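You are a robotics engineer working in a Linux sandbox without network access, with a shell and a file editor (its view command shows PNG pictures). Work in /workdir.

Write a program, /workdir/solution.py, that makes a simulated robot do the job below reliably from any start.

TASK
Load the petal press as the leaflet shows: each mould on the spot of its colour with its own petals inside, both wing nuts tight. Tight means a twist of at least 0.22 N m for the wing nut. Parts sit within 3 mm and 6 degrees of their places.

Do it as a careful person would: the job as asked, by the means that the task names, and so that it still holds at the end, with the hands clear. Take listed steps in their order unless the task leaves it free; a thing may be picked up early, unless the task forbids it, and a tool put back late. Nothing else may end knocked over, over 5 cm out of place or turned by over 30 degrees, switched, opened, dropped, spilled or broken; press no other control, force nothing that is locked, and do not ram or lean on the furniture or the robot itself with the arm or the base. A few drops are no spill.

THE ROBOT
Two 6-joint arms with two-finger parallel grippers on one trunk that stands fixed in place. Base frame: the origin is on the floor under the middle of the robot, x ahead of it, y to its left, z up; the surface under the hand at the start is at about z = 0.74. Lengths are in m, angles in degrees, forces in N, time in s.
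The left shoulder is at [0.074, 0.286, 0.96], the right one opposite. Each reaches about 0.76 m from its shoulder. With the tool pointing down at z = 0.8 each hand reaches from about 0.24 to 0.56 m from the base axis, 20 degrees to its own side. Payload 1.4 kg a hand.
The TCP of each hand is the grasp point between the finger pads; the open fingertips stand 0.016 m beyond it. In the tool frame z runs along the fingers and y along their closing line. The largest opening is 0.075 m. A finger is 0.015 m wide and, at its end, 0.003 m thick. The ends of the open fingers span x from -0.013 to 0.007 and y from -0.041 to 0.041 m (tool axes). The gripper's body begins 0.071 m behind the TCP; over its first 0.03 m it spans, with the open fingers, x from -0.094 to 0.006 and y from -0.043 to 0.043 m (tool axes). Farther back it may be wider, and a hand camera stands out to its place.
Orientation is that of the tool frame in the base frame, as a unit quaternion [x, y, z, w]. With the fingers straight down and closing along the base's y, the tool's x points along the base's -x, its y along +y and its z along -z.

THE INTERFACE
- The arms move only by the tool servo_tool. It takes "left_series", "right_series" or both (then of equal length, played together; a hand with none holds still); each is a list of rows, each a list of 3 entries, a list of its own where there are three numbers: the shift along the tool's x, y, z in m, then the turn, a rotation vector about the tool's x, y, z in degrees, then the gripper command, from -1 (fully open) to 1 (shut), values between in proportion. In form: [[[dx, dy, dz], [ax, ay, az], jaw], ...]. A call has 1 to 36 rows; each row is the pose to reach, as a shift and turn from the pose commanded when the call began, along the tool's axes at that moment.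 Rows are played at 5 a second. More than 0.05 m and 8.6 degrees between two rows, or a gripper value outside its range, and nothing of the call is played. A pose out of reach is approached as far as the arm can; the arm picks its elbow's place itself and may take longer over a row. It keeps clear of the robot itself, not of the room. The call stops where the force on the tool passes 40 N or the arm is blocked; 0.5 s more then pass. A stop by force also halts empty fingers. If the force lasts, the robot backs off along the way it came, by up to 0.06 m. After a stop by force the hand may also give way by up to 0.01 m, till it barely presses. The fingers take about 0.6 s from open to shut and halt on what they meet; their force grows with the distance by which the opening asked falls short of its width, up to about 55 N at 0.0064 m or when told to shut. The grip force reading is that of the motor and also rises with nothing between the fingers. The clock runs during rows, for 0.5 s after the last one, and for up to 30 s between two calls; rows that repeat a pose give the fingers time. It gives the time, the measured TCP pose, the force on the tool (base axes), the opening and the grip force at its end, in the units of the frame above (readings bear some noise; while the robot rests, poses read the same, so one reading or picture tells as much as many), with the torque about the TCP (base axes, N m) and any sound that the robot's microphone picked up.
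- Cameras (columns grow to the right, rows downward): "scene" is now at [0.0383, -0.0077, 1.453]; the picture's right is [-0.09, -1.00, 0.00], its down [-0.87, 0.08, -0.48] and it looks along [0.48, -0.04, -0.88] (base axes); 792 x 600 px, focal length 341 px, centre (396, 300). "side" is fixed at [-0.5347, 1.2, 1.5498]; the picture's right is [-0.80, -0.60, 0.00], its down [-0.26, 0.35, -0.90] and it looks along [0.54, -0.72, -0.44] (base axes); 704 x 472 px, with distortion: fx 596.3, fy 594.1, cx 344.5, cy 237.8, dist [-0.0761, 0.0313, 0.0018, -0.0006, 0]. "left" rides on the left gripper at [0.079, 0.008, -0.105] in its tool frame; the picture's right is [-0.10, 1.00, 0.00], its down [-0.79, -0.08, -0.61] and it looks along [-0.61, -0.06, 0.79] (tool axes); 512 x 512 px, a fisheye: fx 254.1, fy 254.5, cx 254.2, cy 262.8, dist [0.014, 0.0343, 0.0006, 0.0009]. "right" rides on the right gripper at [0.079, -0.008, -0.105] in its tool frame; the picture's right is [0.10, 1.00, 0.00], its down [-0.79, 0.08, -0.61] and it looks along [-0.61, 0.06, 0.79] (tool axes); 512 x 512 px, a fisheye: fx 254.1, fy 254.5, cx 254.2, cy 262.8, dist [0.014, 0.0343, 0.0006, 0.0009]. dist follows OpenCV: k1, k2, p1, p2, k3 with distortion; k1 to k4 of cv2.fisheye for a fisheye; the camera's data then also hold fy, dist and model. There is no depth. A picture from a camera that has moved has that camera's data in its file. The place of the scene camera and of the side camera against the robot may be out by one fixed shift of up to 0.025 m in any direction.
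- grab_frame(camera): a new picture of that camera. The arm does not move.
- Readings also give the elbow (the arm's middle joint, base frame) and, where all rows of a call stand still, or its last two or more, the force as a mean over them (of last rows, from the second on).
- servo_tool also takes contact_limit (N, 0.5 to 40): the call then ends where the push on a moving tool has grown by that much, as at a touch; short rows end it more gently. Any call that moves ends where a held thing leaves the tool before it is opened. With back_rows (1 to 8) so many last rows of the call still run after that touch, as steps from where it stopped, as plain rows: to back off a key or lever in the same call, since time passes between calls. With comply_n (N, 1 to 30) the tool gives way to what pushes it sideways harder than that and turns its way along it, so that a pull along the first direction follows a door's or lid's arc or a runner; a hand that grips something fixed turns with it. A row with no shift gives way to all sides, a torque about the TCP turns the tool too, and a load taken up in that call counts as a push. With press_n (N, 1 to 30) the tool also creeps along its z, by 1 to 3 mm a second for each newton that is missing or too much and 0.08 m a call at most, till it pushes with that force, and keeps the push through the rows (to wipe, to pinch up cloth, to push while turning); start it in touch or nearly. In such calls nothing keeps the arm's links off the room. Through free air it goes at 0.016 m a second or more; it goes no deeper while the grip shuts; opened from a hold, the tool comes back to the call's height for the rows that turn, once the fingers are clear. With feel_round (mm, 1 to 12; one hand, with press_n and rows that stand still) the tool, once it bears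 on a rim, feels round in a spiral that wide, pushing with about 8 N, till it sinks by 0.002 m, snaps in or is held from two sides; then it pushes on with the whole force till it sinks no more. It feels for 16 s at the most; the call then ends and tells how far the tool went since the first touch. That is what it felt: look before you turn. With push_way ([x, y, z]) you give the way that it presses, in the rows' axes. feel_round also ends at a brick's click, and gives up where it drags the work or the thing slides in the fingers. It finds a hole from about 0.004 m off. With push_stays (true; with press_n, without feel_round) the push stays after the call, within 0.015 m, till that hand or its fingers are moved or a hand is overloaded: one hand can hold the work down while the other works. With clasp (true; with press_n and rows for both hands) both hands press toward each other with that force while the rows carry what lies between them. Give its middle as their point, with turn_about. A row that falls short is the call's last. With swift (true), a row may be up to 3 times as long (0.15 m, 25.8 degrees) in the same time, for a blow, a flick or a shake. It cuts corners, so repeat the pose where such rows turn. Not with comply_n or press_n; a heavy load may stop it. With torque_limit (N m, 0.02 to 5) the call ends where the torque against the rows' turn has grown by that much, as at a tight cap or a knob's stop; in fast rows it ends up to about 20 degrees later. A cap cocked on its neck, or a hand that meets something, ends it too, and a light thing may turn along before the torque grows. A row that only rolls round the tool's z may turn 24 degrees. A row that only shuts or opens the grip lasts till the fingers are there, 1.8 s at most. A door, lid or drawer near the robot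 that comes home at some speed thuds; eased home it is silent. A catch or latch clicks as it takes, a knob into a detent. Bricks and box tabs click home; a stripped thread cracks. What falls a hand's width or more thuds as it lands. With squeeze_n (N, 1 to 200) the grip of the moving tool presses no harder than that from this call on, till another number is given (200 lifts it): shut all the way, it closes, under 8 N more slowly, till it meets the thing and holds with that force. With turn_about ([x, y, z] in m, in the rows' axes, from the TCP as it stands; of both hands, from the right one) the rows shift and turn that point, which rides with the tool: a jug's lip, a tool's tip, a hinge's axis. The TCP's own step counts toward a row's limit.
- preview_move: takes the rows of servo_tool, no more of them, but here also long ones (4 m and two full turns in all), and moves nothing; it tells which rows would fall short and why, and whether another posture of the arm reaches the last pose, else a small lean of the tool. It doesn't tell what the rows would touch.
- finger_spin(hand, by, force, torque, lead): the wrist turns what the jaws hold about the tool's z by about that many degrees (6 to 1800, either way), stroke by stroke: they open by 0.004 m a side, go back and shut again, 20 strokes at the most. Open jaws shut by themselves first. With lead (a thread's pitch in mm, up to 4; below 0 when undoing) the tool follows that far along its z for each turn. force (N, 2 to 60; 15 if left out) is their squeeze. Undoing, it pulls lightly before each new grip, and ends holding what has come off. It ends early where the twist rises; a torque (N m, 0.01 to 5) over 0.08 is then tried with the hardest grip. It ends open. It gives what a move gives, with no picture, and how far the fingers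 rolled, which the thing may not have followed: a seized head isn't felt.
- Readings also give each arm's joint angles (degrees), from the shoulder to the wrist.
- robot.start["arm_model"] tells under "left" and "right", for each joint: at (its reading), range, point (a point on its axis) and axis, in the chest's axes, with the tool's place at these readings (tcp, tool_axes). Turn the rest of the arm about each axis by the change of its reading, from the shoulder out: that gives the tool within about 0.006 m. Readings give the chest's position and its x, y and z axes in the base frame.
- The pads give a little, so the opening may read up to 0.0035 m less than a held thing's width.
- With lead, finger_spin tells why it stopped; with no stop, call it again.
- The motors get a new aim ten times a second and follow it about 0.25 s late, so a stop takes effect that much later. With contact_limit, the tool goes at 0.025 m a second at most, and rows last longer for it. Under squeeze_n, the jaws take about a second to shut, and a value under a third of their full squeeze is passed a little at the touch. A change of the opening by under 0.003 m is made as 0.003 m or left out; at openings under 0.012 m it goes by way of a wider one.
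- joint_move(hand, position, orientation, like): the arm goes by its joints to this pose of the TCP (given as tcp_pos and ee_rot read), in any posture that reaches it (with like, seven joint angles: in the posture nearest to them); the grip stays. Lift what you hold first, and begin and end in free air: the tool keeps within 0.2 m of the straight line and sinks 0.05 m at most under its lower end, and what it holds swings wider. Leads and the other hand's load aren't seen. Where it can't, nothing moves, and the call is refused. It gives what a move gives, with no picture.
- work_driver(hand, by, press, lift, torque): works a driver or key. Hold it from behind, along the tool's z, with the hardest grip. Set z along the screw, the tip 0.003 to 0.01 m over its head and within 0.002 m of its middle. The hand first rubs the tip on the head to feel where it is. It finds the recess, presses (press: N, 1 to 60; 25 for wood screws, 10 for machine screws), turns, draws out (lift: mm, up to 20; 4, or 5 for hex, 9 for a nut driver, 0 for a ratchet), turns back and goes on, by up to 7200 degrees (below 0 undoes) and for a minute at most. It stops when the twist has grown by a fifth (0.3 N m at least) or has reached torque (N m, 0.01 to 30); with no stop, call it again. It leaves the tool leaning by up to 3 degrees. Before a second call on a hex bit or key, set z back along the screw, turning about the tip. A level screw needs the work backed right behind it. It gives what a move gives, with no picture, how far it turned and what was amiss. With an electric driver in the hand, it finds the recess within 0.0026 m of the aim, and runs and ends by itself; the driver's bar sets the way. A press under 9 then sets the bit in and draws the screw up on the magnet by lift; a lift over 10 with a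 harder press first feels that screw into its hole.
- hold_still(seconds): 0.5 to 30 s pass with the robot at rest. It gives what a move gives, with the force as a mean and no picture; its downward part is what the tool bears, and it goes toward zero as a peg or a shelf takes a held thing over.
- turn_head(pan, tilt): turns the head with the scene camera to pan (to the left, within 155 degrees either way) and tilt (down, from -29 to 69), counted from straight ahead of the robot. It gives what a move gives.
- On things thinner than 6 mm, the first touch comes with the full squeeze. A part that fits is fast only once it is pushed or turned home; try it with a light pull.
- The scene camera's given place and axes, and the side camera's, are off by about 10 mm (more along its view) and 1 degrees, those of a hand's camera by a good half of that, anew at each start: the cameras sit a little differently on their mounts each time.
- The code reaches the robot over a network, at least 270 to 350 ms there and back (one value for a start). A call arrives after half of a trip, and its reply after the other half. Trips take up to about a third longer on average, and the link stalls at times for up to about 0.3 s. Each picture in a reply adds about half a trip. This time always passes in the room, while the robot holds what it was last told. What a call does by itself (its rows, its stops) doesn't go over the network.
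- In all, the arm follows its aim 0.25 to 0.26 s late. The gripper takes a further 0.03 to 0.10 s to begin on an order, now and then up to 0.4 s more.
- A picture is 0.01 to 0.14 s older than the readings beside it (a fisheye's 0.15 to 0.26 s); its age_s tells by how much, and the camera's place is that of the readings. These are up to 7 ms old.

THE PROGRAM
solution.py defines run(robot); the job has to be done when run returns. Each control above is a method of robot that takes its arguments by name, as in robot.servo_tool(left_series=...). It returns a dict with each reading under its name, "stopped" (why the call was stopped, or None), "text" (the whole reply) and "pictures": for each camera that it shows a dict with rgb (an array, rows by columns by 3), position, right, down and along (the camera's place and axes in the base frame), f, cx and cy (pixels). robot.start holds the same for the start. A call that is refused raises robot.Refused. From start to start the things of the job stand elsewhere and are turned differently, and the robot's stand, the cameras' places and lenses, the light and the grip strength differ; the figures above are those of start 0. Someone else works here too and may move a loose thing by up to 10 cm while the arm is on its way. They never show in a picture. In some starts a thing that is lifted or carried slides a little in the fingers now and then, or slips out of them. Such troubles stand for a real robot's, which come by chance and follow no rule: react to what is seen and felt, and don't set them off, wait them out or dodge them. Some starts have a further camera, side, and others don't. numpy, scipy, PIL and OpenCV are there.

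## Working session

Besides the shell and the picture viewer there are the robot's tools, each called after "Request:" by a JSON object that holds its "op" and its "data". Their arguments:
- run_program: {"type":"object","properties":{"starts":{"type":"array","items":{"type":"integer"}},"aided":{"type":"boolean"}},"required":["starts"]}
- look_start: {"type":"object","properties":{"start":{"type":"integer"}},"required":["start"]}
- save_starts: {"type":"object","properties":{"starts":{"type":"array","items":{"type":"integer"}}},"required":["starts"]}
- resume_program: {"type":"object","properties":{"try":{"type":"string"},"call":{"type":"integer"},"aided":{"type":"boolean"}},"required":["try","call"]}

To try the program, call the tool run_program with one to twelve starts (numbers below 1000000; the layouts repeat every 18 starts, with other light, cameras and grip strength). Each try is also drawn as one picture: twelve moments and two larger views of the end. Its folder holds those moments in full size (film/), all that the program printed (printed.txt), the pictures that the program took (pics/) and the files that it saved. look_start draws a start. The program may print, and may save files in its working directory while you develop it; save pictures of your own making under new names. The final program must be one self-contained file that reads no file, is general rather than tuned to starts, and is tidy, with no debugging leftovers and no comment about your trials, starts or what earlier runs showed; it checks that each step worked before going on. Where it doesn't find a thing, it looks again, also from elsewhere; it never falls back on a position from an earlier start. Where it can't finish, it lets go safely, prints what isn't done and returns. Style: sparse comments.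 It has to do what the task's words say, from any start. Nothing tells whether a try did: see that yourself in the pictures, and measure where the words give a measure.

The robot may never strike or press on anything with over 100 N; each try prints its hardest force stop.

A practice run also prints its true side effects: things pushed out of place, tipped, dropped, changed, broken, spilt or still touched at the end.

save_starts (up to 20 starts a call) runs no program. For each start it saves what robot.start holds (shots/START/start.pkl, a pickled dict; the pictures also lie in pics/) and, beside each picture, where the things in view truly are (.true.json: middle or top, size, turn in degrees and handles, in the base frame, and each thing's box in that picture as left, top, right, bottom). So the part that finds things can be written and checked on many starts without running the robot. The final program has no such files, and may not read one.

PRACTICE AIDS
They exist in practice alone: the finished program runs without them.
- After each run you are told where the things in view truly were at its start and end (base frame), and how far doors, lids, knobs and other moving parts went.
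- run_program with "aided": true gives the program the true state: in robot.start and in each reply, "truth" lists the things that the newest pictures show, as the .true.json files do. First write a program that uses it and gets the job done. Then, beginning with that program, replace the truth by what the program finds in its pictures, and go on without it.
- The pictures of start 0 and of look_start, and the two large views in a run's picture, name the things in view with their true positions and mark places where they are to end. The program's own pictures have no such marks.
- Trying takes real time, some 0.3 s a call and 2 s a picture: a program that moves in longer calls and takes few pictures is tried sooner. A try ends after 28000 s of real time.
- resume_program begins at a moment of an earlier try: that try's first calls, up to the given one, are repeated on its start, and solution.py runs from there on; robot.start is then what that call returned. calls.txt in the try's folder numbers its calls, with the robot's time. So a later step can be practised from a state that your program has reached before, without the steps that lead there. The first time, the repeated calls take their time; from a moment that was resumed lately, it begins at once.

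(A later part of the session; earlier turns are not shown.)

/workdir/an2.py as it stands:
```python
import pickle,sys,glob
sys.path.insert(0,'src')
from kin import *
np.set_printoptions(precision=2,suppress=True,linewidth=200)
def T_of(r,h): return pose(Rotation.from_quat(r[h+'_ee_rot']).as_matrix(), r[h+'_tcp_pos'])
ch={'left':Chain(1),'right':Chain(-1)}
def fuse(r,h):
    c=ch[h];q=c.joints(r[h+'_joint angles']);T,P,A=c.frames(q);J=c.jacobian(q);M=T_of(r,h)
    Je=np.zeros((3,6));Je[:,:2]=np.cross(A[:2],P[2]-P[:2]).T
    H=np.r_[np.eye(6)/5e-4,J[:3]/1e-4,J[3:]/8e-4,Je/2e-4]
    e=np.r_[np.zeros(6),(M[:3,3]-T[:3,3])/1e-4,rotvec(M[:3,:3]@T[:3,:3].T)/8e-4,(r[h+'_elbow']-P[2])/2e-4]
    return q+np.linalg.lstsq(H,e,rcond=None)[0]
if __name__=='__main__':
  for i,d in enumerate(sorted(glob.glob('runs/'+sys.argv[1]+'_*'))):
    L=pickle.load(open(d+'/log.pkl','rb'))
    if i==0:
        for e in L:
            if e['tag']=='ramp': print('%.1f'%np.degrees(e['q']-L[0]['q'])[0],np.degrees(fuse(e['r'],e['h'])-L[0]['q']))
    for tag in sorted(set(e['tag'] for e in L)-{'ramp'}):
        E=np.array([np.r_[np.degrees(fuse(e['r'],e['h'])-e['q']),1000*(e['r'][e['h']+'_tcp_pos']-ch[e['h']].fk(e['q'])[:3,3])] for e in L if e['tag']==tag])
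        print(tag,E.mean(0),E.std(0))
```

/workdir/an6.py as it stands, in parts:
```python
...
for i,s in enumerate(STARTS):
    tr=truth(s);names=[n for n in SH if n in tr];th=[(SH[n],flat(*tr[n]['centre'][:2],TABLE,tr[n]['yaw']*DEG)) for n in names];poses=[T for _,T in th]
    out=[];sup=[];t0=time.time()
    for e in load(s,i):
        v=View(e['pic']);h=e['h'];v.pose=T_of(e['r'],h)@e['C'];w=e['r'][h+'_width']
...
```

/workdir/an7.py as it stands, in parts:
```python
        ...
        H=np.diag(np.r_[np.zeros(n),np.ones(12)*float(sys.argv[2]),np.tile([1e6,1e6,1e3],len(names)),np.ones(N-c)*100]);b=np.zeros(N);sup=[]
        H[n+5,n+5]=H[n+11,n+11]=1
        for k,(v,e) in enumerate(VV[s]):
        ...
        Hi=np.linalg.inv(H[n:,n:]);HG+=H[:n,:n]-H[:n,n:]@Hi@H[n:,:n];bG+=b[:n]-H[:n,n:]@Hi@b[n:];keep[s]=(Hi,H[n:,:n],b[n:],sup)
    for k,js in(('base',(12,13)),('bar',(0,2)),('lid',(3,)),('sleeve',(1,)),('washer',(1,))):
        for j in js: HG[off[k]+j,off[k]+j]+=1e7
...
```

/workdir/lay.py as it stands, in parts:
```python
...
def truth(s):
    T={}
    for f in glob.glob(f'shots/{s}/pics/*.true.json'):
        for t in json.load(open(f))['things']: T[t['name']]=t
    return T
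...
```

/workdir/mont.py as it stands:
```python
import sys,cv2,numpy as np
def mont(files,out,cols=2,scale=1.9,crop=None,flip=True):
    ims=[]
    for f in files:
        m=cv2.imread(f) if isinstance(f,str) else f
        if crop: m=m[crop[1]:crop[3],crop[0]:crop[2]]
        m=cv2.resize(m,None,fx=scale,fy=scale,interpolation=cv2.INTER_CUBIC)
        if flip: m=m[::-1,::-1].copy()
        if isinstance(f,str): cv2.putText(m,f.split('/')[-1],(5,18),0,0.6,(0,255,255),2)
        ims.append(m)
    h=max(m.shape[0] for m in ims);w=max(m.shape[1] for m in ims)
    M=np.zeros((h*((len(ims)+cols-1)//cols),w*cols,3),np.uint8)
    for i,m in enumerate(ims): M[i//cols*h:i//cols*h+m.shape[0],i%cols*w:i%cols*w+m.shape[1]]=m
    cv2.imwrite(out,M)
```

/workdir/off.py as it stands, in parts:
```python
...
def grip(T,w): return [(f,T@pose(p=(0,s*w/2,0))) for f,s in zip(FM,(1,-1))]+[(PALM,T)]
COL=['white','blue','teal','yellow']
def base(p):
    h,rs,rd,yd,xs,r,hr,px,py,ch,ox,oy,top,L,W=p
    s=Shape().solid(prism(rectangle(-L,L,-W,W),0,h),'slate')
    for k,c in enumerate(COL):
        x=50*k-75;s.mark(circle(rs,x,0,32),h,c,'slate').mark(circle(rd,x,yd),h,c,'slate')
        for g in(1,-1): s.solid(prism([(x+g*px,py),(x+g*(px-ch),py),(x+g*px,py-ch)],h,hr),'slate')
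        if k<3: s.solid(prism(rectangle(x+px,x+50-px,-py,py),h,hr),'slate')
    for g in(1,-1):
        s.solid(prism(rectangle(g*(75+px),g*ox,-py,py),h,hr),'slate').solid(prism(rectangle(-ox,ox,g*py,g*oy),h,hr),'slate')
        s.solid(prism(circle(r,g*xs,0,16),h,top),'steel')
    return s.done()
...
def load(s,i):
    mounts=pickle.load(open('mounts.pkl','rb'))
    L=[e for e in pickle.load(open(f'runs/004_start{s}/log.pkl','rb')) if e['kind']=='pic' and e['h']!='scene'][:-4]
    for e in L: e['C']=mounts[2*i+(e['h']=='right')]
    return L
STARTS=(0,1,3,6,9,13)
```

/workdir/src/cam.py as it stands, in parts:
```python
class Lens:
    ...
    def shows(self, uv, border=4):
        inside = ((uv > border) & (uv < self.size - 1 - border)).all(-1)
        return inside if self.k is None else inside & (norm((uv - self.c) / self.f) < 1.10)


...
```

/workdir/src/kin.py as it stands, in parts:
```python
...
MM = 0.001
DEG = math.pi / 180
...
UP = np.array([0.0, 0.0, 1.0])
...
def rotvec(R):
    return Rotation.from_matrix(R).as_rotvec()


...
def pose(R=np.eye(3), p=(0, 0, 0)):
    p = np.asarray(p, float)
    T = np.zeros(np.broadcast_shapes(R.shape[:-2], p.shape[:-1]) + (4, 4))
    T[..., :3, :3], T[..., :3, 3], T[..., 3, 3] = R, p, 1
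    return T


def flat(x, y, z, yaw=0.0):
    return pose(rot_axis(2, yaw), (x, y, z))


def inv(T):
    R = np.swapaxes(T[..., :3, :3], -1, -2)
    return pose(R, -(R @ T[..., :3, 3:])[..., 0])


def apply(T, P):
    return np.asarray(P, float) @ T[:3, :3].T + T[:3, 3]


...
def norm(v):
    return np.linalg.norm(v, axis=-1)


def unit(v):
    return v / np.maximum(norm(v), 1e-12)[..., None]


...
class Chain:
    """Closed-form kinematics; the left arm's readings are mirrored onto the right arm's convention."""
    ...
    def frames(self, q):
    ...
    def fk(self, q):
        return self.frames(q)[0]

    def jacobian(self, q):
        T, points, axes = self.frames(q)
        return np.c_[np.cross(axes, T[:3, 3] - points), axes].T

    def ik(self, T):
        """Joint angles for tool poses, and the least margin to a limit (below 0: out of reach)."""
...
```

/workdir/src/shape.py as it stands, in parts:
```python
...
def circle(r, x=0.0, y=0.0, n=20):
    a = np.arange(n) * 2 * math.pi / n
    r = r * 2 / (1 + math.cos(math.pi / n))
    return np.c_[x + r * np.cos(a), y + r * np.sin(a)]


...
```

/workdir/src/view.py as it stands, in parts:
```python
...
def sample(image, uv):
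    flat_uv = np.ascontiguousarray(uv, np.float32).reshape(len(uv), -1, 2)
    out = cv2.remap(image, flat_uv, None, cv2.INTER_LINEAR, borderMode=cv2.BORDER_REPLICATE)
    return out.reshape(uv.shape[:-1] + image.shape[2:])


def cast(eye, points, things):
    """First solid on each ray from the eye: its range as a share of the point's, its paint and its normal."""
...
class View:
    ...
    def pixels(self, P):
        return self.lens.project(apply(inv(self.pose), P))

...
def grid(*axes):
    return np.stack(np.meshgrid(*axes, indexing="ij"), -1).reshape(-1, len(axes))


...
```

```bash
cd /workdir && cp resA.pkl res.pkl && cp parA.pkl par.pkl && python - <<'E'
import re,pickle,numpy as np
s=open('off.py').read()
s=s.replace("h,rs,rd,yd,xs,r,hr,px,py,ch,ox,oy,top,L,W=p","h,rs,rd,yd,xs,r,hr,px,py,ch,ox,oy,top,L,W,pt=p").replace("x=50*k-75;","x=pt*(k-1.5);").replace("x+50-px","x+pt-px").replace("g*(75+px)","g*(1.5*pt+px)")
open('off.py','w').write(s)
P=pickle.load(open('par.pkl','rb'));P['base']=np.r_[P['base'],50];pickle.dump(P,open('par.pkl','wb'))
s=open('an7.py').read()
s=s.replace("        H[n+5,n+5]","        tr=truth(s)\n        for i,nm in enumerate(names): b[o+3*i:o+3*i+2]=8e6*np.clip(np.array(tr[nm]['centre'][:2])-poses[i][:2,3],-.001,.001);H[o+3*i,o+3*i]=H[o+3*i+1,o+3*i+1]=8e6\n        H[n+5,n+5]")
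s=s.replace("(('base',(12,13)),('bar',(0,2)),","(('base',(12,)),('bar',(2,)),")
open('an7.py','w').write(s)
E
python an7.py "(1,.8,.8,.8,.8)" 1e6 | head -11
cat > an8.py <<'E'
from off import *
import an2
res=pickle.load(open('res.pkl','rb'))
ch={'left':Chain(1),'right':Chain(-1)}
D=[]
for i,s in enumerate(STARTS):
    L=load(s,i)
    for h in ch:
        rows=[]
        for e,c in zip(L,res[s]['cams']):
            if e['h']!=h: continue
            q=an2.fuse(e['r'],h);T=c[0]@inv(e['C']);qt=ch[h].ik(T)[0];T0=ch[h].fk(q)
            rows.append((q,T,c[0],e['C']))
            if s in(0,9): print(s,h,np.degrees(q).round(0),np.degrees(qt-q),(T[:3,3]-T0[:3,3])/MM)
        D.append((s,h,rows))
pickle.dump(D,open('kinerr.pkl','wb'))
E
python an8.py
```

```text
1 0.4080943491441449 0.5164424116611461
0.8 0.3853943278576663 0.5064172597947538
0.8 0.38573472818797894 0.5064564925928052
0.8 0.38760494951709507 0.5061212905080266
0.8 0.38596120349140384 0.5059171835966034
base [ 15.38  10.8    4.   -36.97 124.27   3.52  20.35  22.81  27.67   8.3  101.12  31.47  84.   144.9   41.89  49.59]
lid [ 22.03  27.     9.08  14.    15.48 -19.51   2.4 ]
lower [ 22.06  27.06   9.19  15.47  15.47 -19.51   1.99   0.47  26.2 ]
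bar [142.17  15.95  14.   124.2    4.85]
sleeve [ 8.87 34.    4.87]
washer [11.45  6.    4.89]
0 left [-11.  20. 105.  53.  18.  68.] [ 0.8   1.76 -3.04  4.14 -0.04  0.42] [-1.37  5.26  3.04]
0 left [-35.  17. 109.  51.   6.  41.] [ 1.47  1.14 -1.84  3.45 -0.13  0.9 ] [ 0.56 10.15  2.62]
0 left [-37.  20. 107.  51.   6. -62.] [ 1.36  1.   -1.98  3.61  0.09  0.84] [1.24 8.76 3.22]
0 left [-40.  34.  86.  66.   2. -49.] [ 1.24  1.31 -2.62  3.59 -0.04  0.52] [3.39 7.65 4.46]
0 left [-51.  46.  62.  63.  -5. -60.] [ 0.88  1.04 -1.84  3.51  0.09  0.54] [ 0.61 10.75 -0.42]
0 left [ -29.   18.  110.   53.   -9. -113.] [ 0.7   1.44 -2.47  3.43  0.21  0.15] [-0.11  4.02  1.9 ]
0 left [-40.  20. 108.  27.  -1.  11.] [ 1.39  0.43 -0.67  2.81  0.31  0.9 ] [-0.49 12.65 -2.34]
0 left [-53.  35.  83.  39. -12. -36.] [ 1.09  0.33 -0.31  2.61  0.35  0.8 ] [ 0.35 13.22 -3.6 ]
0 left [-35.  37.  79.  58. -10. -49.] [ 0.5   1.13 -2.19  3.42 -0.14  0.2 ] [-1.85  6.29  1.82]
0 left [-57.  38.  77.  64. -24. -77.] [ 0.63  0.88 -1.39  2.74  0.1   0.53] [ 0.06  7.96 -0.02]
0 left [-28.  15. 111.  47. -22. -79.] [ 0.16  1.24 -1.54  2.85 -0.03 -0.15] [-3.74  3.12 -0.97]
0 left [-38.  36.  83.  54.  -1.  -4.] [ 1.17  0.59 -1.33  2.96 -0.04  0.57] [ 0.13 10.81  2.36]
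0 right [ 35.  26.  96.  62.  -1. -27.] [-0.5  -1.16  0.79  0.01 -0.18  0.42] [-1.42 -3.42  3.42]
0 right [-11.   3. 125.  45.   0.  22.] [-0.11 -1.84  0.77  0.37 -0.66  0.45] [-3.11  2.38  4.68]
0 right [-24.  11. 118.  50.   5.  36.] [-0.07 -1.69  0.75  0.05 -1.08  0.55] [-0.4   3.64  4.95]
0 right [ -4.   5. 126.  47. -18. -67.] [-1.36 -0.96 -0.03  0.91 -0.53 -0.47] [-1.82 -4.54  4.3 ]
0 right [-21.  11. 116.  47. -13. -54.] [-0.99 -0.99  0.3   0.52 -1.01 -0.37] [-3.06 -1.33  3.64]
0 right [ 24.  14. 112.  52.   4. -24.] [-0.3  -1.06  0.38  0.36 -0.22  0.44] [-2.13 -1.51  3.59]
0 right [ 17.  32.  90.  64.  -1. -36.] [-0.38 -1.42  1.13 -0.73 -0.15  0.42] [-0.78 -1.83  3.57]
0 right [ -8.   8. 123.  49.  -5.   2.] [-0.49 -1.75  0.72  0.32 -0.65  0.04] [-2.81  0.3   4.76]
0 right [ 36.   8. 122.  36.   4.   2.] [-0.17 -1.45  0.75  0.57 -0.25  0.58] [-3.97 -2.57  3.62]
0 right [-15.   9. 121.  44.   8.  31.] [ 0.03 -1.89  0.98  0.07 -0.78  0.72] [-2.19  3.6   4.7 ]
0 right [ 43.  12. 116.  40.  20.  50.] [ 0.46 -1.15  0.84  0.27 -0.    1.2 ] [-4.76 -0.08  2.3 ]
0 right [33. 30. 93. 50.  0. -1.] [-0.06 -1.25  1.17 -0.27 -0.01  0.54] [-2.87 -1.81  3.07]
0 right [34. 32. 91. 52.  1. -1.] [-0.35 -1.21  1.08 -0.2  -0.26  0.4 ] [-2.   -2.8   3.23]
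9 left [ -32.   35.   84.   64.    1. -100.] [-0.45 -0.41 -0.19  0.1  -0.71 -0.04] [ 0.14 -1.42  3.04]
9 left [ 10.   4. 128.  54.   2. -74.] [-0.51 -1.1  -0.1   0.49  0.14  0.14] [ 0.27 -2.35  4.66]
9 left [-22.   8. 122.  45.   1.  49.] [ 0.33 -0.86 -0.17  0.77 -0.07  0.75] [0.26 2.19 4.6 ]
9 left [-22.  30.  94.  62.   1. -65.] [-0.52 -0.84  0.17 -0.19 -0.27  0.2 ] [-0.27 -2.38  3.92]
9 left [-37.  37.  81.  56.   2.  17.] [ 0.27 -0.59  0.43  0.25 -0.18  0.62] [-0.08  3.68  2.41]
9 left [-30.  20. 107.  43.  -4.   5.] [-0.19 -0.85  0.45  0.39 -0.09  0.51] [-2.69  1.05  3.01]
9 left [-21.  24. 101.  51.  -4. -34.] [-0.5  -1.14  0.65 -0.03 -0.31  0.32] [-2.65 -0.94  3.87]
9 left [-15.  13. 113.  54.  -3. -99.] [-0.77 -0.52 -0.45  0.55 -0.39  0.02] [-0.28 -3.16  4.26]
9 left [ -4.  12. 116.  47. -14. -57.] [-0.76 -1.22  0.53  0.22  0.05 -0.14] [-2.42 -4.07  3.86]
9 left [ 10.  10. 122.  40.  21.  69.] [ 0.71 -0.79  0.01  0.84  0.34  1.26] [-1.62  2.86  3.77]
9 left [ -1. -11. 142.  31.  -9. -19.] [-0.15 -1.82  0.45  0.91  0.19  0.24] [-3.65 -0.92  3.96]
9 left [-32.  26.  99.  49.  -0.   2.] [ 0.08 -0.97  0.62  0.07 -0.44  0.4 ] [-0.87  2.98  3.31]
9 right [ -3.  -2. 131.  28.   0.   7.] [ 0.2  -3.56  2.06 -0.39  0.39  1.49] [-5.64  1.31  6.9 ]
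9 right [55. 46. 68. 69.  2. 12.] [ 0.56 -1.78  2.   -1.62 -0.55  1.77] [-5.59  4.    3.67]
9 right [ 12.  27.  96.  56.  -3. -12.] [-0.32 -2.24  2.23 -1.49 -0.09  1.22] [-2.92 -1.32  3.62]
9 right [ 11.  22. 104.  56.  -7. -67.] [-0.23 -2.3   1.92 -1.51  0.06  0.95] [-1.72 -1.56  4.72]
9 right [ 29.  13. 116.  55.  19.  91.] [ 0.55 -1.95  1.22 -0.97 -0.77  1.99] [-1.21  5.13  4.13]
9 right [ 19.  13. 116.  46.  -0.  44.] [ 0.61 -2.64  1.95 -1.17  0.16  2.  ] [-3.15  2.86  4.97]
9 right [41. 28. 94. 62. -4. 82.] [ 0.5  -1.65  1.09 -1.37 -0.31  1.81] [-0.67  5.09  5.5 ]
9 right [-11.  14. 113.  50.  -2.  47.] [-0.19 -2.21  1.43 -0.82 -0.27  1.26] [-0.94  0.64  5.31]
9 right [-11.  10. 119.  50.  -5.  69.] [-0.59 -1.39  0.73 -0.45 -0.54  0.58] [ 0.21 -1.27  4.  ]
9 right [ 12.   9. 121.  40. -14. -65.] [-0.75 -2.39  1.69 -0.88 -0.04  0.79] [-2.62 -4.31  5.02]
9 right [ -7.  13. 117.  48.  -1.   9.] [ 0.09 -3.1   2.02 -0.97  0.11  1.4 ] [-2.98  1.53  6.13]
9 right [39. 35. 85. 54. -0.  5.] [ 0.32 -2.26  2.48 -1.74 -0.38  1.65] [-4.71  2.05  4.49]
9 right [40. 36. 84. 55.  1.  6.] [ 0.14 -2.11  2.24 -1.54 -0.36  1.6 ] [-3.64  1.17  4.5 ]
```

```bash
cd /workdir && cat > an9.py <<'E'
from off import *
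D=pickle.load(open('kinerr.pkl','rb'));ch={'left':Chain(1),'right':Chain(-1)}
def grav(c,q):
    T,P,A=c.frames(q)
    ms=[(1.4,(P[1]+P[2])/2,1),(1.0,(P[2]+P[3])/2,2),(.45,P[3]*.3+P[4]*.7,3),(.4,P[4]+.035*T[:3,2],4),(.7,P[4]+.08*T[:3,2]+.01*T[:3,0],5)]
    return np.array([sum(np.cross(p-P[j],-9.8*m*UP)@A[j] for m,p,k in ms if k>=j) for j in range(6)])
def feats(c,q,dq):
    T,P,A=c.frames(q);J=c.jacobian(q);R=T[:3,:3];Z=np.zeros((3,3));g=grav(c,q);I=np.eye(3)
    F=dict(off=(J,1.5*DEG),toolp=(np.r_[R,Z],.003),toolr=(np.r_[Z,R],.5*DEG),sag=((J*g)[:,1:]*[.15,.15,.8,.8,.8],DEG),sgn=((J*np.tanh(g/.1))[:,3:],.5*DEG),back=(J*np.sign(dq),.3*DEG),
      rootp=(np.r_[I,Z],.003),rootr=(np.r_[np.cross(I,T[:3,3]-P[0]).T,I],.5*DEG),len=(np.r_[np.c_[unit(P[2]-P[1]),unit(P[3]-P[2])],Z[:,:2]],.002),gain=(J*(q-np.radians([0,20,100,50,0,0])),.01))
    return F
def run(keys,show=False):
    R=[];X=[]
    for s,h,rows in D:
        c=ch[h];A=[];y=[];qp=np.radians([-20*c.side,10,110,50,0,-20*c.side])
        for q,T,C,M in rows[:12]:
            F=feats(c,q,q-qp);qp=q;T0=c.fk(q);A.append(np.concatenate([F[k][0]*F[k][1] for k in keys],1));y.append(np.r_[T[:3,3]-T0[:3,3],rotvec(T[:3,:3]@T0[:3,:3].T)])
        w=np.tile([1/.0004]*3+[1/(.1*DEG)]*3,len(y));A=np.concatenate(A);y=np.concatenate(y)
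        x=np.linalg.solve((A.T*w*w)@A+np.eye(A.shape[1]),(A.T*w*w)@y);R.append((y-A@x).reshape(-1,6)/([MM]*3+[DEG]*3));X.append(x)
    print(keys,len(x),np.concatenate(R).std(0))
    if show:
        X=np.array(X);j=0
        for k in keys:
            n=F[k][0].shape[1];u=MM if k in('toolp','rootp','len') else DEG;print('  ',k,X[:,j:j+n].mean(0)*F[k][1]/u,X[:,j:j+n].std(0)*F[k][1]/u);j+=n
b=['off','toolp','toolr']
run(['off']);run(b,1)
for k in('sag','sgn','back','rootp','rootr','len','gain'): run(b+[k])
run(b+['sag','sgn','back','rootp','rootr','len','gain'],1)
run(b+['sag','sgn','back'],1)
E
python an9.py
```

```text
['off'] 6 [2.13 3.24 2.09 0.38 0.34 0.24]
['off', 'toolp', 'toolr'] 12 [1.7  2.39 1.65 0.32 0.29 0.24]
   off [-0.02  0.2   0.54 -0.81  0.3  -0.05] [0.75 1.72 2.73 3.29 1.35 1.15]
   toolp [ 1.75  0.23 -7.9 ] [1.5  1.   3.25]
   toolr [ 0.1   0.12 -0.01] [0.21 0.3  0.12]
['off', 'toolp', 'toolr', 'sag'] 17 [1.53 2.34 1.27 0.32 0.28 0.24]
['off', 'toolp', 'toolr', 'sgn'] 15 [1.65 2.36 1.64 0.32 0.27 0.23]
['off', 'toolp', 'toolr', 'back'] 18 [1.49 1.79 1.46 0.29 0.29 0.26]
['off', 'toolp', 'toolr', 'rootp'] 15 [1.05 0.84 1.25 0.32 0.28 0.24]
['off', 'toolp', 'toolr', 'rootr'] 15 [1.61 2.18 1.48 0.32 0.29 0.24]
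['off', 'toolp', 'toolr', 'len'] 14 [1.5  2.36 1.24 0.32 0.28 0.24]
['off', 'toolp', 'toolr', 'gain'] 18 [1.26 1.19 1.29 0.31 0.28 0.33]
['off', 'toolp', 'toolr', 'sag', 'sgn', 'back', 'rootp', 'rootr', 'len', 'gain'] 40 [0.87 0.6  0.95 0.23 0.24 0.15]
   off [ 0.14 -0.39  0.38 -0.33  0.37  0.02] [0.39 1.17 0.99 1.78 1.43 1.12]
   toolp [ 2.12  0.24 -4.25] [0.54 0.5  2.41]
   toolr [ 0.06  0.05 -0.  ] [0.22 0.16 0.12]
   sag [ 0.3  -0.14  0.43 -0.01 -0.02] [0.57 1.43 0.42 0.35 0.13]
   sgn [ 0.04  0.05 -0.07] [0.12 0.15 0.42]
   back [-0.11 -0.05 -0.02 -0.05 -0.11 -0.03] [0.09 0.04 0.09 0.1  0.08 0.06]
   rootp [0.6  0.66 0.54] [9.25 1.78 1.1 ]
   rootr [-0.11 -0.19  0.02] [0.45 0.51 0.04]
   len [-0.07 -0.26] [1.54 1.58]
   gain [ 0.04 -0.03  0.07 -0.07  0.01 -0.03] [0.44 0.29 0.19 0.26 0.33 0.08]
['off', 'toolp', 'toolr', 'sag', 'sgn', 'back'] 26 [1.32 1.7  1.2  0.29 0.27 0.25]
   off [-0.03 -0.73 -0.03 -0.21  0.34 -0.05] [0.69 2.86 3.24 3.14 1.38 1.13]
   toolp [ 2.    0.47 -4.7 ] [1.63 0.59 3.24]
   toolr [ 0.03  0.09 -0.02] [0.24 0.27 0.12]
   sag [ 0.56  0.25  0.44 -0.35  0.06] [0.81 1.21 0.87 1.49 0.25]
   sgn [0.04 0.08 0.2 ] [0.14 0.18 0.77]
   back [-0.1  -0.04  0.04 -0.04 -0.07 -0.05] [0.17 0.14 0.17 0.1  0.18 0.08]
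```

```bash
cd /workdir && python - <<'E'
s=open('an9.py').read()
s=s[:s.index("b=['off'")].replace("rootp=(np.r_[I,Z],.003)","rootp=(np.r_[I,Z],.012)").replace("toolp=(np.r_[R,Z],.003)","toolp=(np.r_[R,Z],.004)").replace("    if show:","    if show==2:\n        for (s,h,_),r,x in zip(D,R,X): print(s,h,r.std(0),x[:6]*1.5,x[6:9]*4,x[12:15]*12)\n    if show:")
s+="""
b=['off','toolp','toolr','rootp']
run(b,2)
for k in('sag','sgn','back','rootr','len','gain'): run(b+[k])
run(b+['sag','back'],2)
"""
open('an9.py','w').write(s)
E
python an9.py
```

```text
['off', 'toolp', 'toolr', 'rootp'] 15 [1.05 0.83 1.24 0.32 0.28 0.24]
0 left [0.75 0.78 0.74 0.15 0.14 0.16] [ 0.19  0.05  0.86  1.66  0.02 -0.21] [ 1.19  0.67 -9.87] [10.46 -0.25 -4.08]
0 right [0.32 0.45 0.42 0.32 0.24 0.13] [-0.1   0.16  2.13 -2.84 -0.46  0.54] [ 2.91 -0.03 -5.75] [ 1.14 -0.85  8.22]
1 left [0.72 0.57 0.4  0.11 0.14 0.16] [ 0.31 -0.28  0.45 -4.71  0.45 -1.08] [ 1.94 -0.51 -6.84] [-16.81   1.08   1.47]
1 right [2.67 1.25 2.34 0.63 0.37 0.51] [ 0.59  0.68  1.83 -1.29  0.75  2.14] [ 2.71  1.81 -4.52] [ 9.64 -3.13 10.58]
3 left [0.69 1.02 0.72 0.17 0.13 0.15] [ 1.17  0.83 -0.9  -2.7   2.34  1.02] [ 1.42  0.44 -7.34] [-18.21   3.17  -2.56]
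3 right [1.65 0.82 2.87 0.68 0.63 0.42] [ 0.98 -0.25  0.49 -1.76  2.54  0.22] [ 2.35  0.49 -7.82] [-4.01  0.81  0.31]
6 left [0.8  0.84 0.82 0.1  0.13 0.18] [-0.27  0.64 -0.06 -0.55 -2.    0.83] [ 1.71 -0.08 -7.02] [-2.98 -1.92  0.13]
6 right [0.51 0.77 0.5  0.08 0.17 0.17] [ 0.47 -0.56  1.15  3.06  1.36 -2.28] [ 1.94 -0.75 -7.92] [17.96  2.8  -5.18]
9 left [0.42 0.83 0.43 0.26 0.16 0.17] [-0.23  0.2   1.75 -2.24 -0.28  0.29] [ 2.37  0.37 -6.84] [ 2.08 -0.14  5.53]
9 right [0.54 0.81 0.76 0.2  0.28 0.12] [-0.12 -0.09  1.3  -3.07 -0.22  1.12] [ 2.17  0.83 -6.49] [-5.85 -1.35  3.87]
13 left [0.4  0.77 0.51 0.08 0.22 0.16] [ 0.22 -0.23  1.42 -1.43  1.12  0.45] [ 2.08  0.27 -6.24] [2.19 1.29 2.04]
13 right [0.43 0.83 1.22 0.26 0.24 0.15] [-0.56 -0.54  1.98  1.88 -1.8  -1.19] [ 1.84 -0.64 -8.87] [17.    0.71 -2.87]
   off [ 0.22  0.05  1.03 -1.17  0.32  0.16] [0.5  0.45 0.87 2.21 1.36 1.15]
   toolp [ 2.05  0.24 -7.13] [0.48 0.68 1.35]
   toolr [0.13 0.13 0.01] [0.19 0.28 0.12]
   rootp [1.05 0.18 1.45] [11.12  1.77  4.69]
['off', 'toolp', 'toolr', 'rootp', 'sag'] 20 [1.04 0.78 1.19 0.3  0.26 0.24]
['off', 'toolp', 'toolr', 'rootp', 'sgn'] 18 [1.04 0.82 1.25 0.3  0.27 0.23]
['off', 'toolp', 'toolr', 'rootp', 'back'] 21 [0.95 0.66 1.17 0.29 0.27 0.2 ]
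['off', 'toolp', 'toolr', 'rootp', 'rootr'] 18 [1.05 0.77 1.08 0.28 0.28 0.24]
['off', 'toolp', 'toolr', 'rootp', 'len'] 17 [1.02 0.73 1.22 0.32 0.28 0.24]
['off', 'toolp', 'toolr', 'rootp', 'gain'] 21 [1.02 0.74 1.21 0.3  0.26 0.21]
['off', 'toolp', 'toolr', 'rootp', 'sag', 'back'] 26 [0.93 0.64 1.12 0.27 0.25 0.2 ]
0 left [0.64 0.55 0.41 0.12 0.13 0.14] [ 0.06 -0.59 -0.58  2.02 -0.02 -0.33] [ 1.1   0.37 -7.99] [10.61  0.41 -4.17]
0 right [0.44 0.4  0.36 0.21 0.18 0.06] [-0.23 -0.35 -0.06 -1.26 -0.36  0.47] [ 3.46 -0.02 -3.63] [-1.26 -0.22  3.36]
1 left [0.53 0.34 0.34 0.06 0.09 0.05] [ 0.22 -0.88 -0.63 -3.62  0.5  -1.19] [ 2.57 -0.17 -2.2 ] [-17.85   2.15   1.47]
1 right [2.58 1.05 2.14 0.6  0.36 0.49] [ 0.68 -0.72  4.96 -1.54  0.88  2.22] [ 2.58  1.16 -6.6 ] [11.09 -2.37  8.18]
3 left [0.13 0.28 0.37 0.07 0.07 0.12] [ 0.73 -0.94 -0.58 -2.82  2.33  0.63] [ 1.84  0.24 -4.95] [-13.56   3.47  -1.83]
3 right [1.42 1.25 2.86 0.51 0.67 0.33] [ 0.85 -0.55  0.09 -1.16  2.57  0.12] [ 1.92  0.42 -1.22] [-4.71  2.    5.04]
6 left [0.45 0.52 0.52 0.08 0.07 0.15] [-0.59  0.15 -0.7  -0.79 -2.04  0.55] [ 1.55 -0.12 -5.8 ] [-2.63  0.77  3.12]
6 right [0.31 0.55 0.39 0.08 0.09 0.12] [ 0.36 -0.25  0.48  3.07  1.45 -2.35] [ 2.14 -0.24 -5.42] [16.24  3.56 -2.26]
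9 left [0.31 0.21 0.27 0.23 0.14 0.05] [-0.12 -0.94  0.35 -0.85 -0.22  0.37] [ 2.04  0.5  -6.11] [ 1.   -0.49 -0.1 ]
9 right [0.54 0.73 0.59 0.22 0.19 0.11] [-0.26 -1.14  0.65 -2.06 -0.27  0.99] [ 2.1   0.78 -4.86] [-6.76 -0.79  1.19]
13 left [0.19 0.28 0.15 0.06 0.09 0.05] [ 0.3  -0.48 -0.35 -0.11  1.22  0.57] [ 2.11  0.72 -4.59] [-0.37  1.15 -1.02]
13 right [0.37 0.63 0.92 0.17 0.17 0.1 ] [-0.52 -0.5   0.32  1.43 -1.77 -1.18] [ 2.32 -0.76 -2.53] [14.6  -0.3   7.16]
   off [ 0.12 -0.6   0.33 -0.64  0.35  0.07] [0.46 0.34 1.47 1.88 1.37 1.14]
   toolp [ 2.15  0.24 -4.66] [0.56 0.51 1.88]
   toolr [0.07 0.05 0.01] [0.2  0.19 0.12]
   rootp [0.53 0.78 1.68] [10.36  1.7   3.67]
   sag [ 0.47  0.26  0.57  0.07 -0.06] [0.2  1.28 0.36 1.25 0.21]
   back [-0.1  -0.09 -0.03 -0.05 -0.12 -0.05] [0.06 0.1  0.12 0.1  0.1  0.06]
```

```bash
cd /workdir && cat > an10.py <<'E'
from off import *
res=pickle.load(open('res.pkl','rb'))
S=8
items=[(c+' lower mould',.7555) for c in COL]+[(c+' mould lid',.754) for c in COL]+[(c+' petal stack',.763) for c in('cosmos','rose','poppy','lily')]
acc={n:[] for n,_ in items}
g=np.stack(np.meshgrid(np.arange(-26*S,26*S+1)/S,np.arange(30*S,-30*S-1,-1)/S),-1)*MM
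for i,s in enumerate(STARTS):
    tr=truth(s);R=res[s]
    for e,c in zip(load(s,i)[:24],R['cams']):
        if c[1]<0.68: continue
        v=View(e['pic']);v.pose=c[0]
        for n,z in items:
            if n not in tr: continue
            T=R['poses'][R['names'].index(n)].copy() if n in R['names'] else flat(*tr[n]['centre'],tr[n]['yaw']*DEG)
            T[2,3]=z;d=v.pose[:3,3]-T[:3,3];q=d[2]/norm(d)
            pts=apply(T,grid([-.025,0,.025],[-.03,0,.03],[0]))
            if q<0.75 or not v.lens.shows(v.pixels(pts)).all() or (cast(v.pose[:3,3],pts,grip(v.pose@inv(e['C']),e['r'][e['h']+'_width']))[0]<1).any(): continue
            acc[n].append((q**4/norm(d),sample(v.image,v.pixels(apply(T,np.dstack([g,0*g[...,0]])))).astype('f2')))
            acc[n]=sorted(acc[n],key=lambda a:-a[0])[:10]
ims=[]
for n,_ in items:
    A=acc[n][:1 if 'stack' in n else 10];m=np.mean([a[1].astype('f4') for a in A],0);pickle.dump(m,open('/tmp/%s.pkl'%n,'wb'))
    m=np.clip(m[...,::-1],0,255).astype('u1').copy()
    for x in range(-25,26,5):
        for y in range(-30,31,5): cv2.circle(m,((x+26)*S,(30-y)*S),2 if x==y==0 else 1,(0,0,255) if x*y==0 else (0,0,0),-1)
    ims.append(m)
mont(ims,'a.png',4,1,flip=False)
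E
python an10.py
```

```text
(no output)
```

View /workdir/a.png

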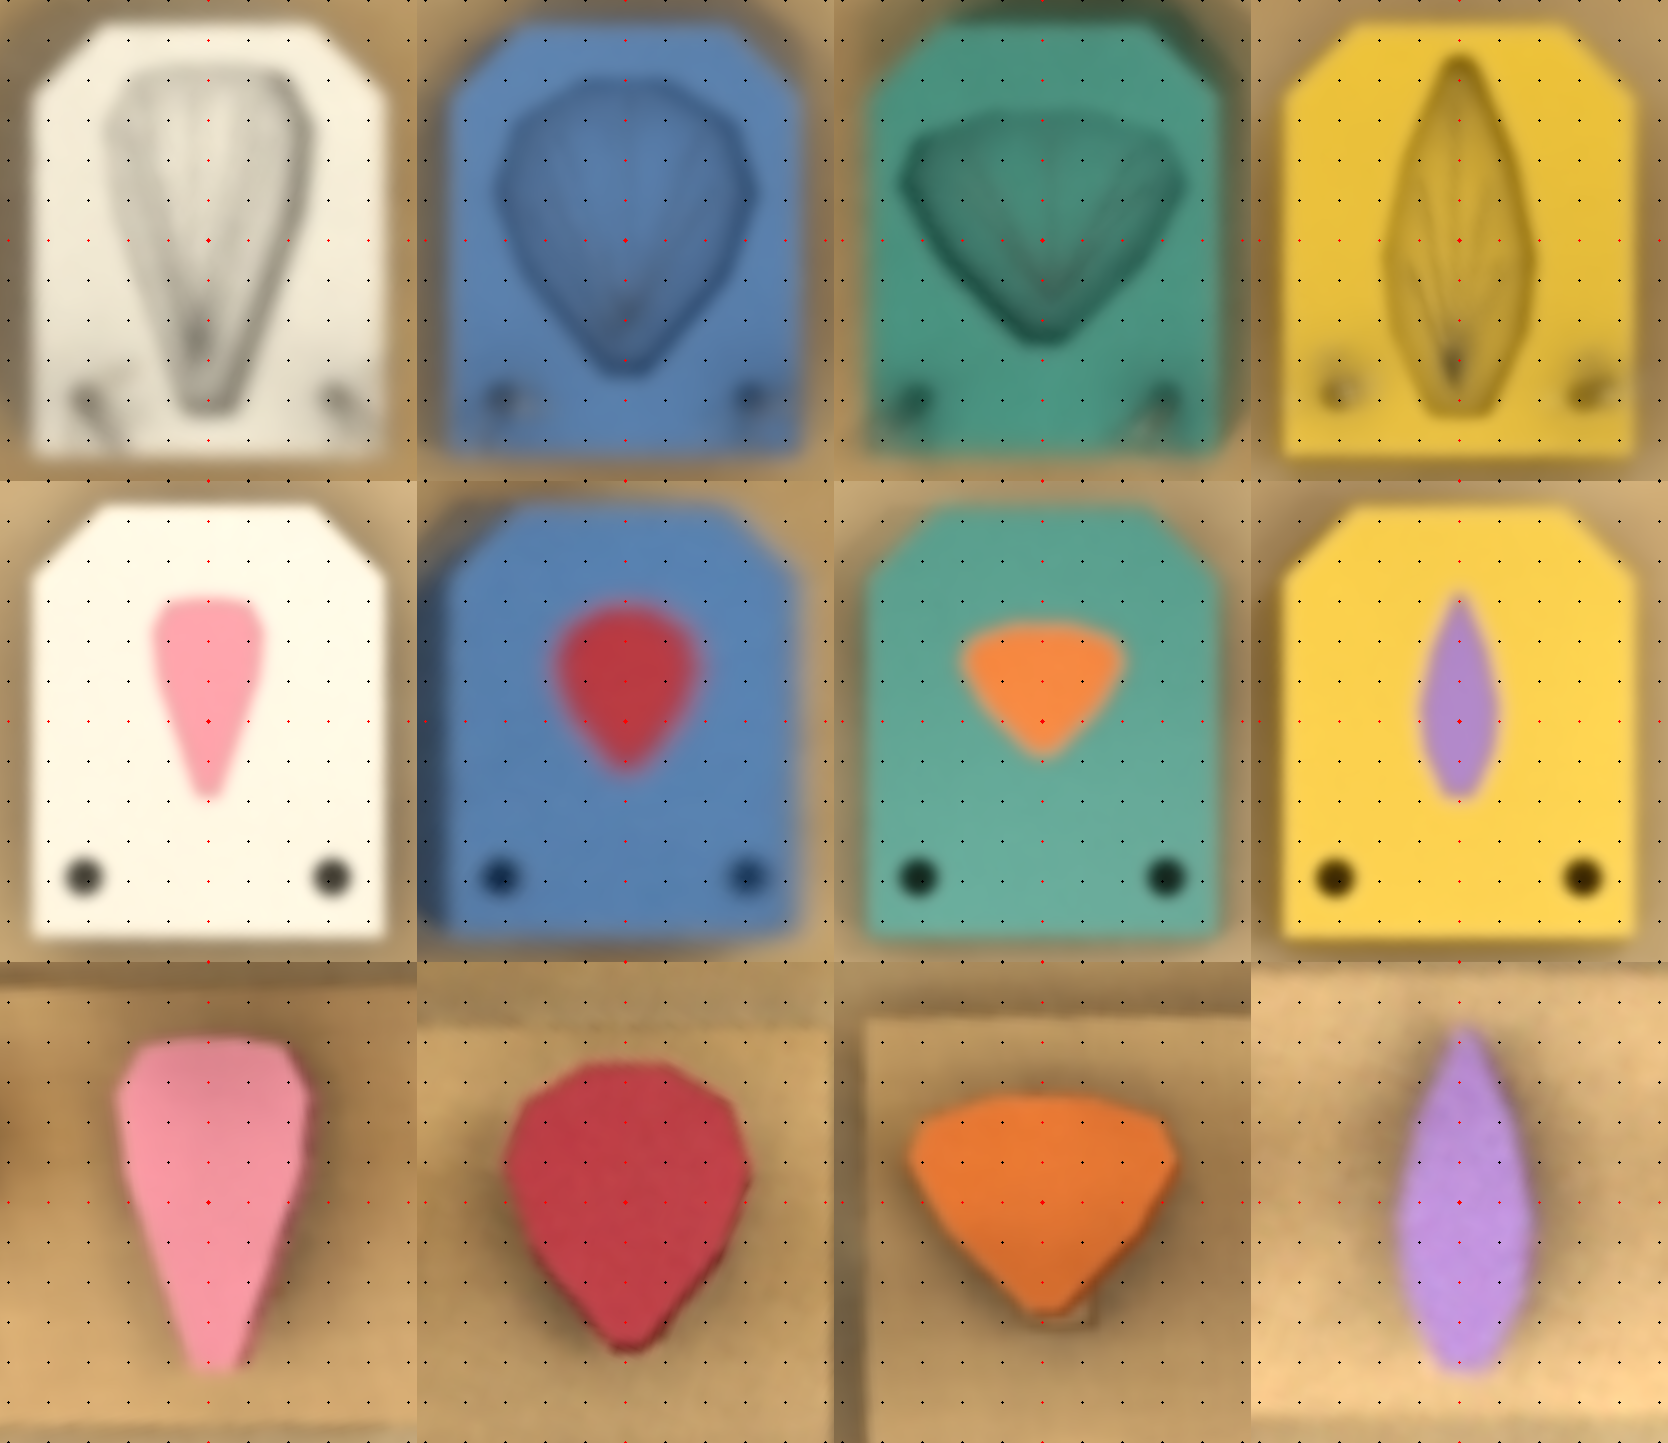

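```bash
cd /workdir && python - <<'E'
import cv2,numpy as np
from mont import mont
ims=[]
for f,pts in(('015',[(843-512,197),(753-512,305),(903-512,266),(855-512,286),(612-512,95)]),('013',[(170,234),(239,222)]),('017',[(1360-1024,295),(1213-1024,185),(1085-1024,175)])):
    m=cv2.imread(f'runs/003_start7/pics/{f}_right.png')[:400][::-1,::-1]
    for x,y in pts: ims.append(m[y-38:y+38,x-38:x+38])
mont(ims,'a.png',5,4.2,flip=False)
E
```

```text
(no output)
```

View /workdir/a.png

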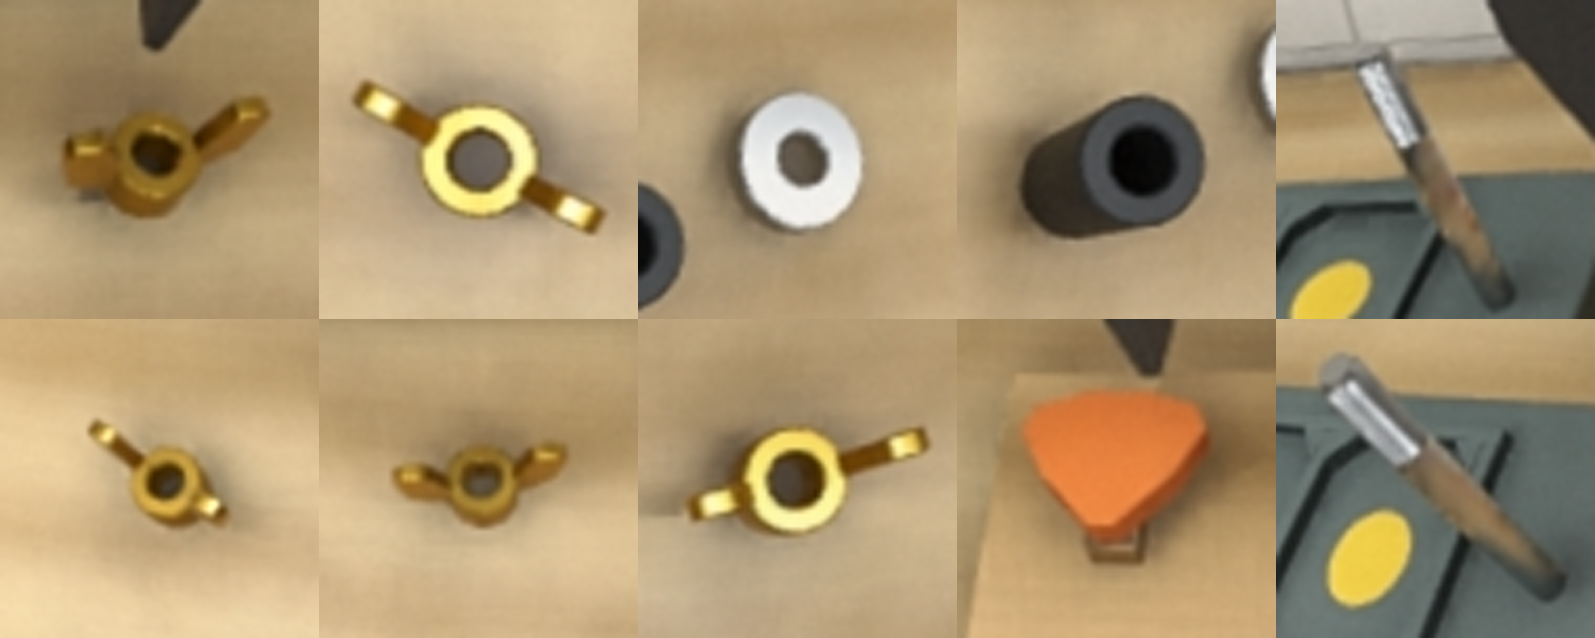

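```bash
cd /workdir && df -h . | tail -1 && cat > an11.py <<'E'
from off import *
import collections
C=collections.defaultdict(list)
ims=[]
for s in STARTS:
    e=[e for e in pickle.load(open(f'runs/004_start{s}/log.pkl','rb')) if e['kind']=='pic' and e['h']=='scene'][0]
    v=View(e['pic'])
    X,Y=np.meshgrid(np.arange(0.80,0.12,-0.002),np.arange(0.65,-0.75,-0.002),indexing='ij')
    m=sample(v.image,v.pixels(np.stack([X,Y,0*X+0.75],-1)));ims.append(np.clip(m[...,::-1],0,255).astype('u1'))
mont(ims,'a.png',2,1.35,flip=False)
E
python an11.py
```

```text
/dev/vda        252G  1.9G   80G   3% /
```

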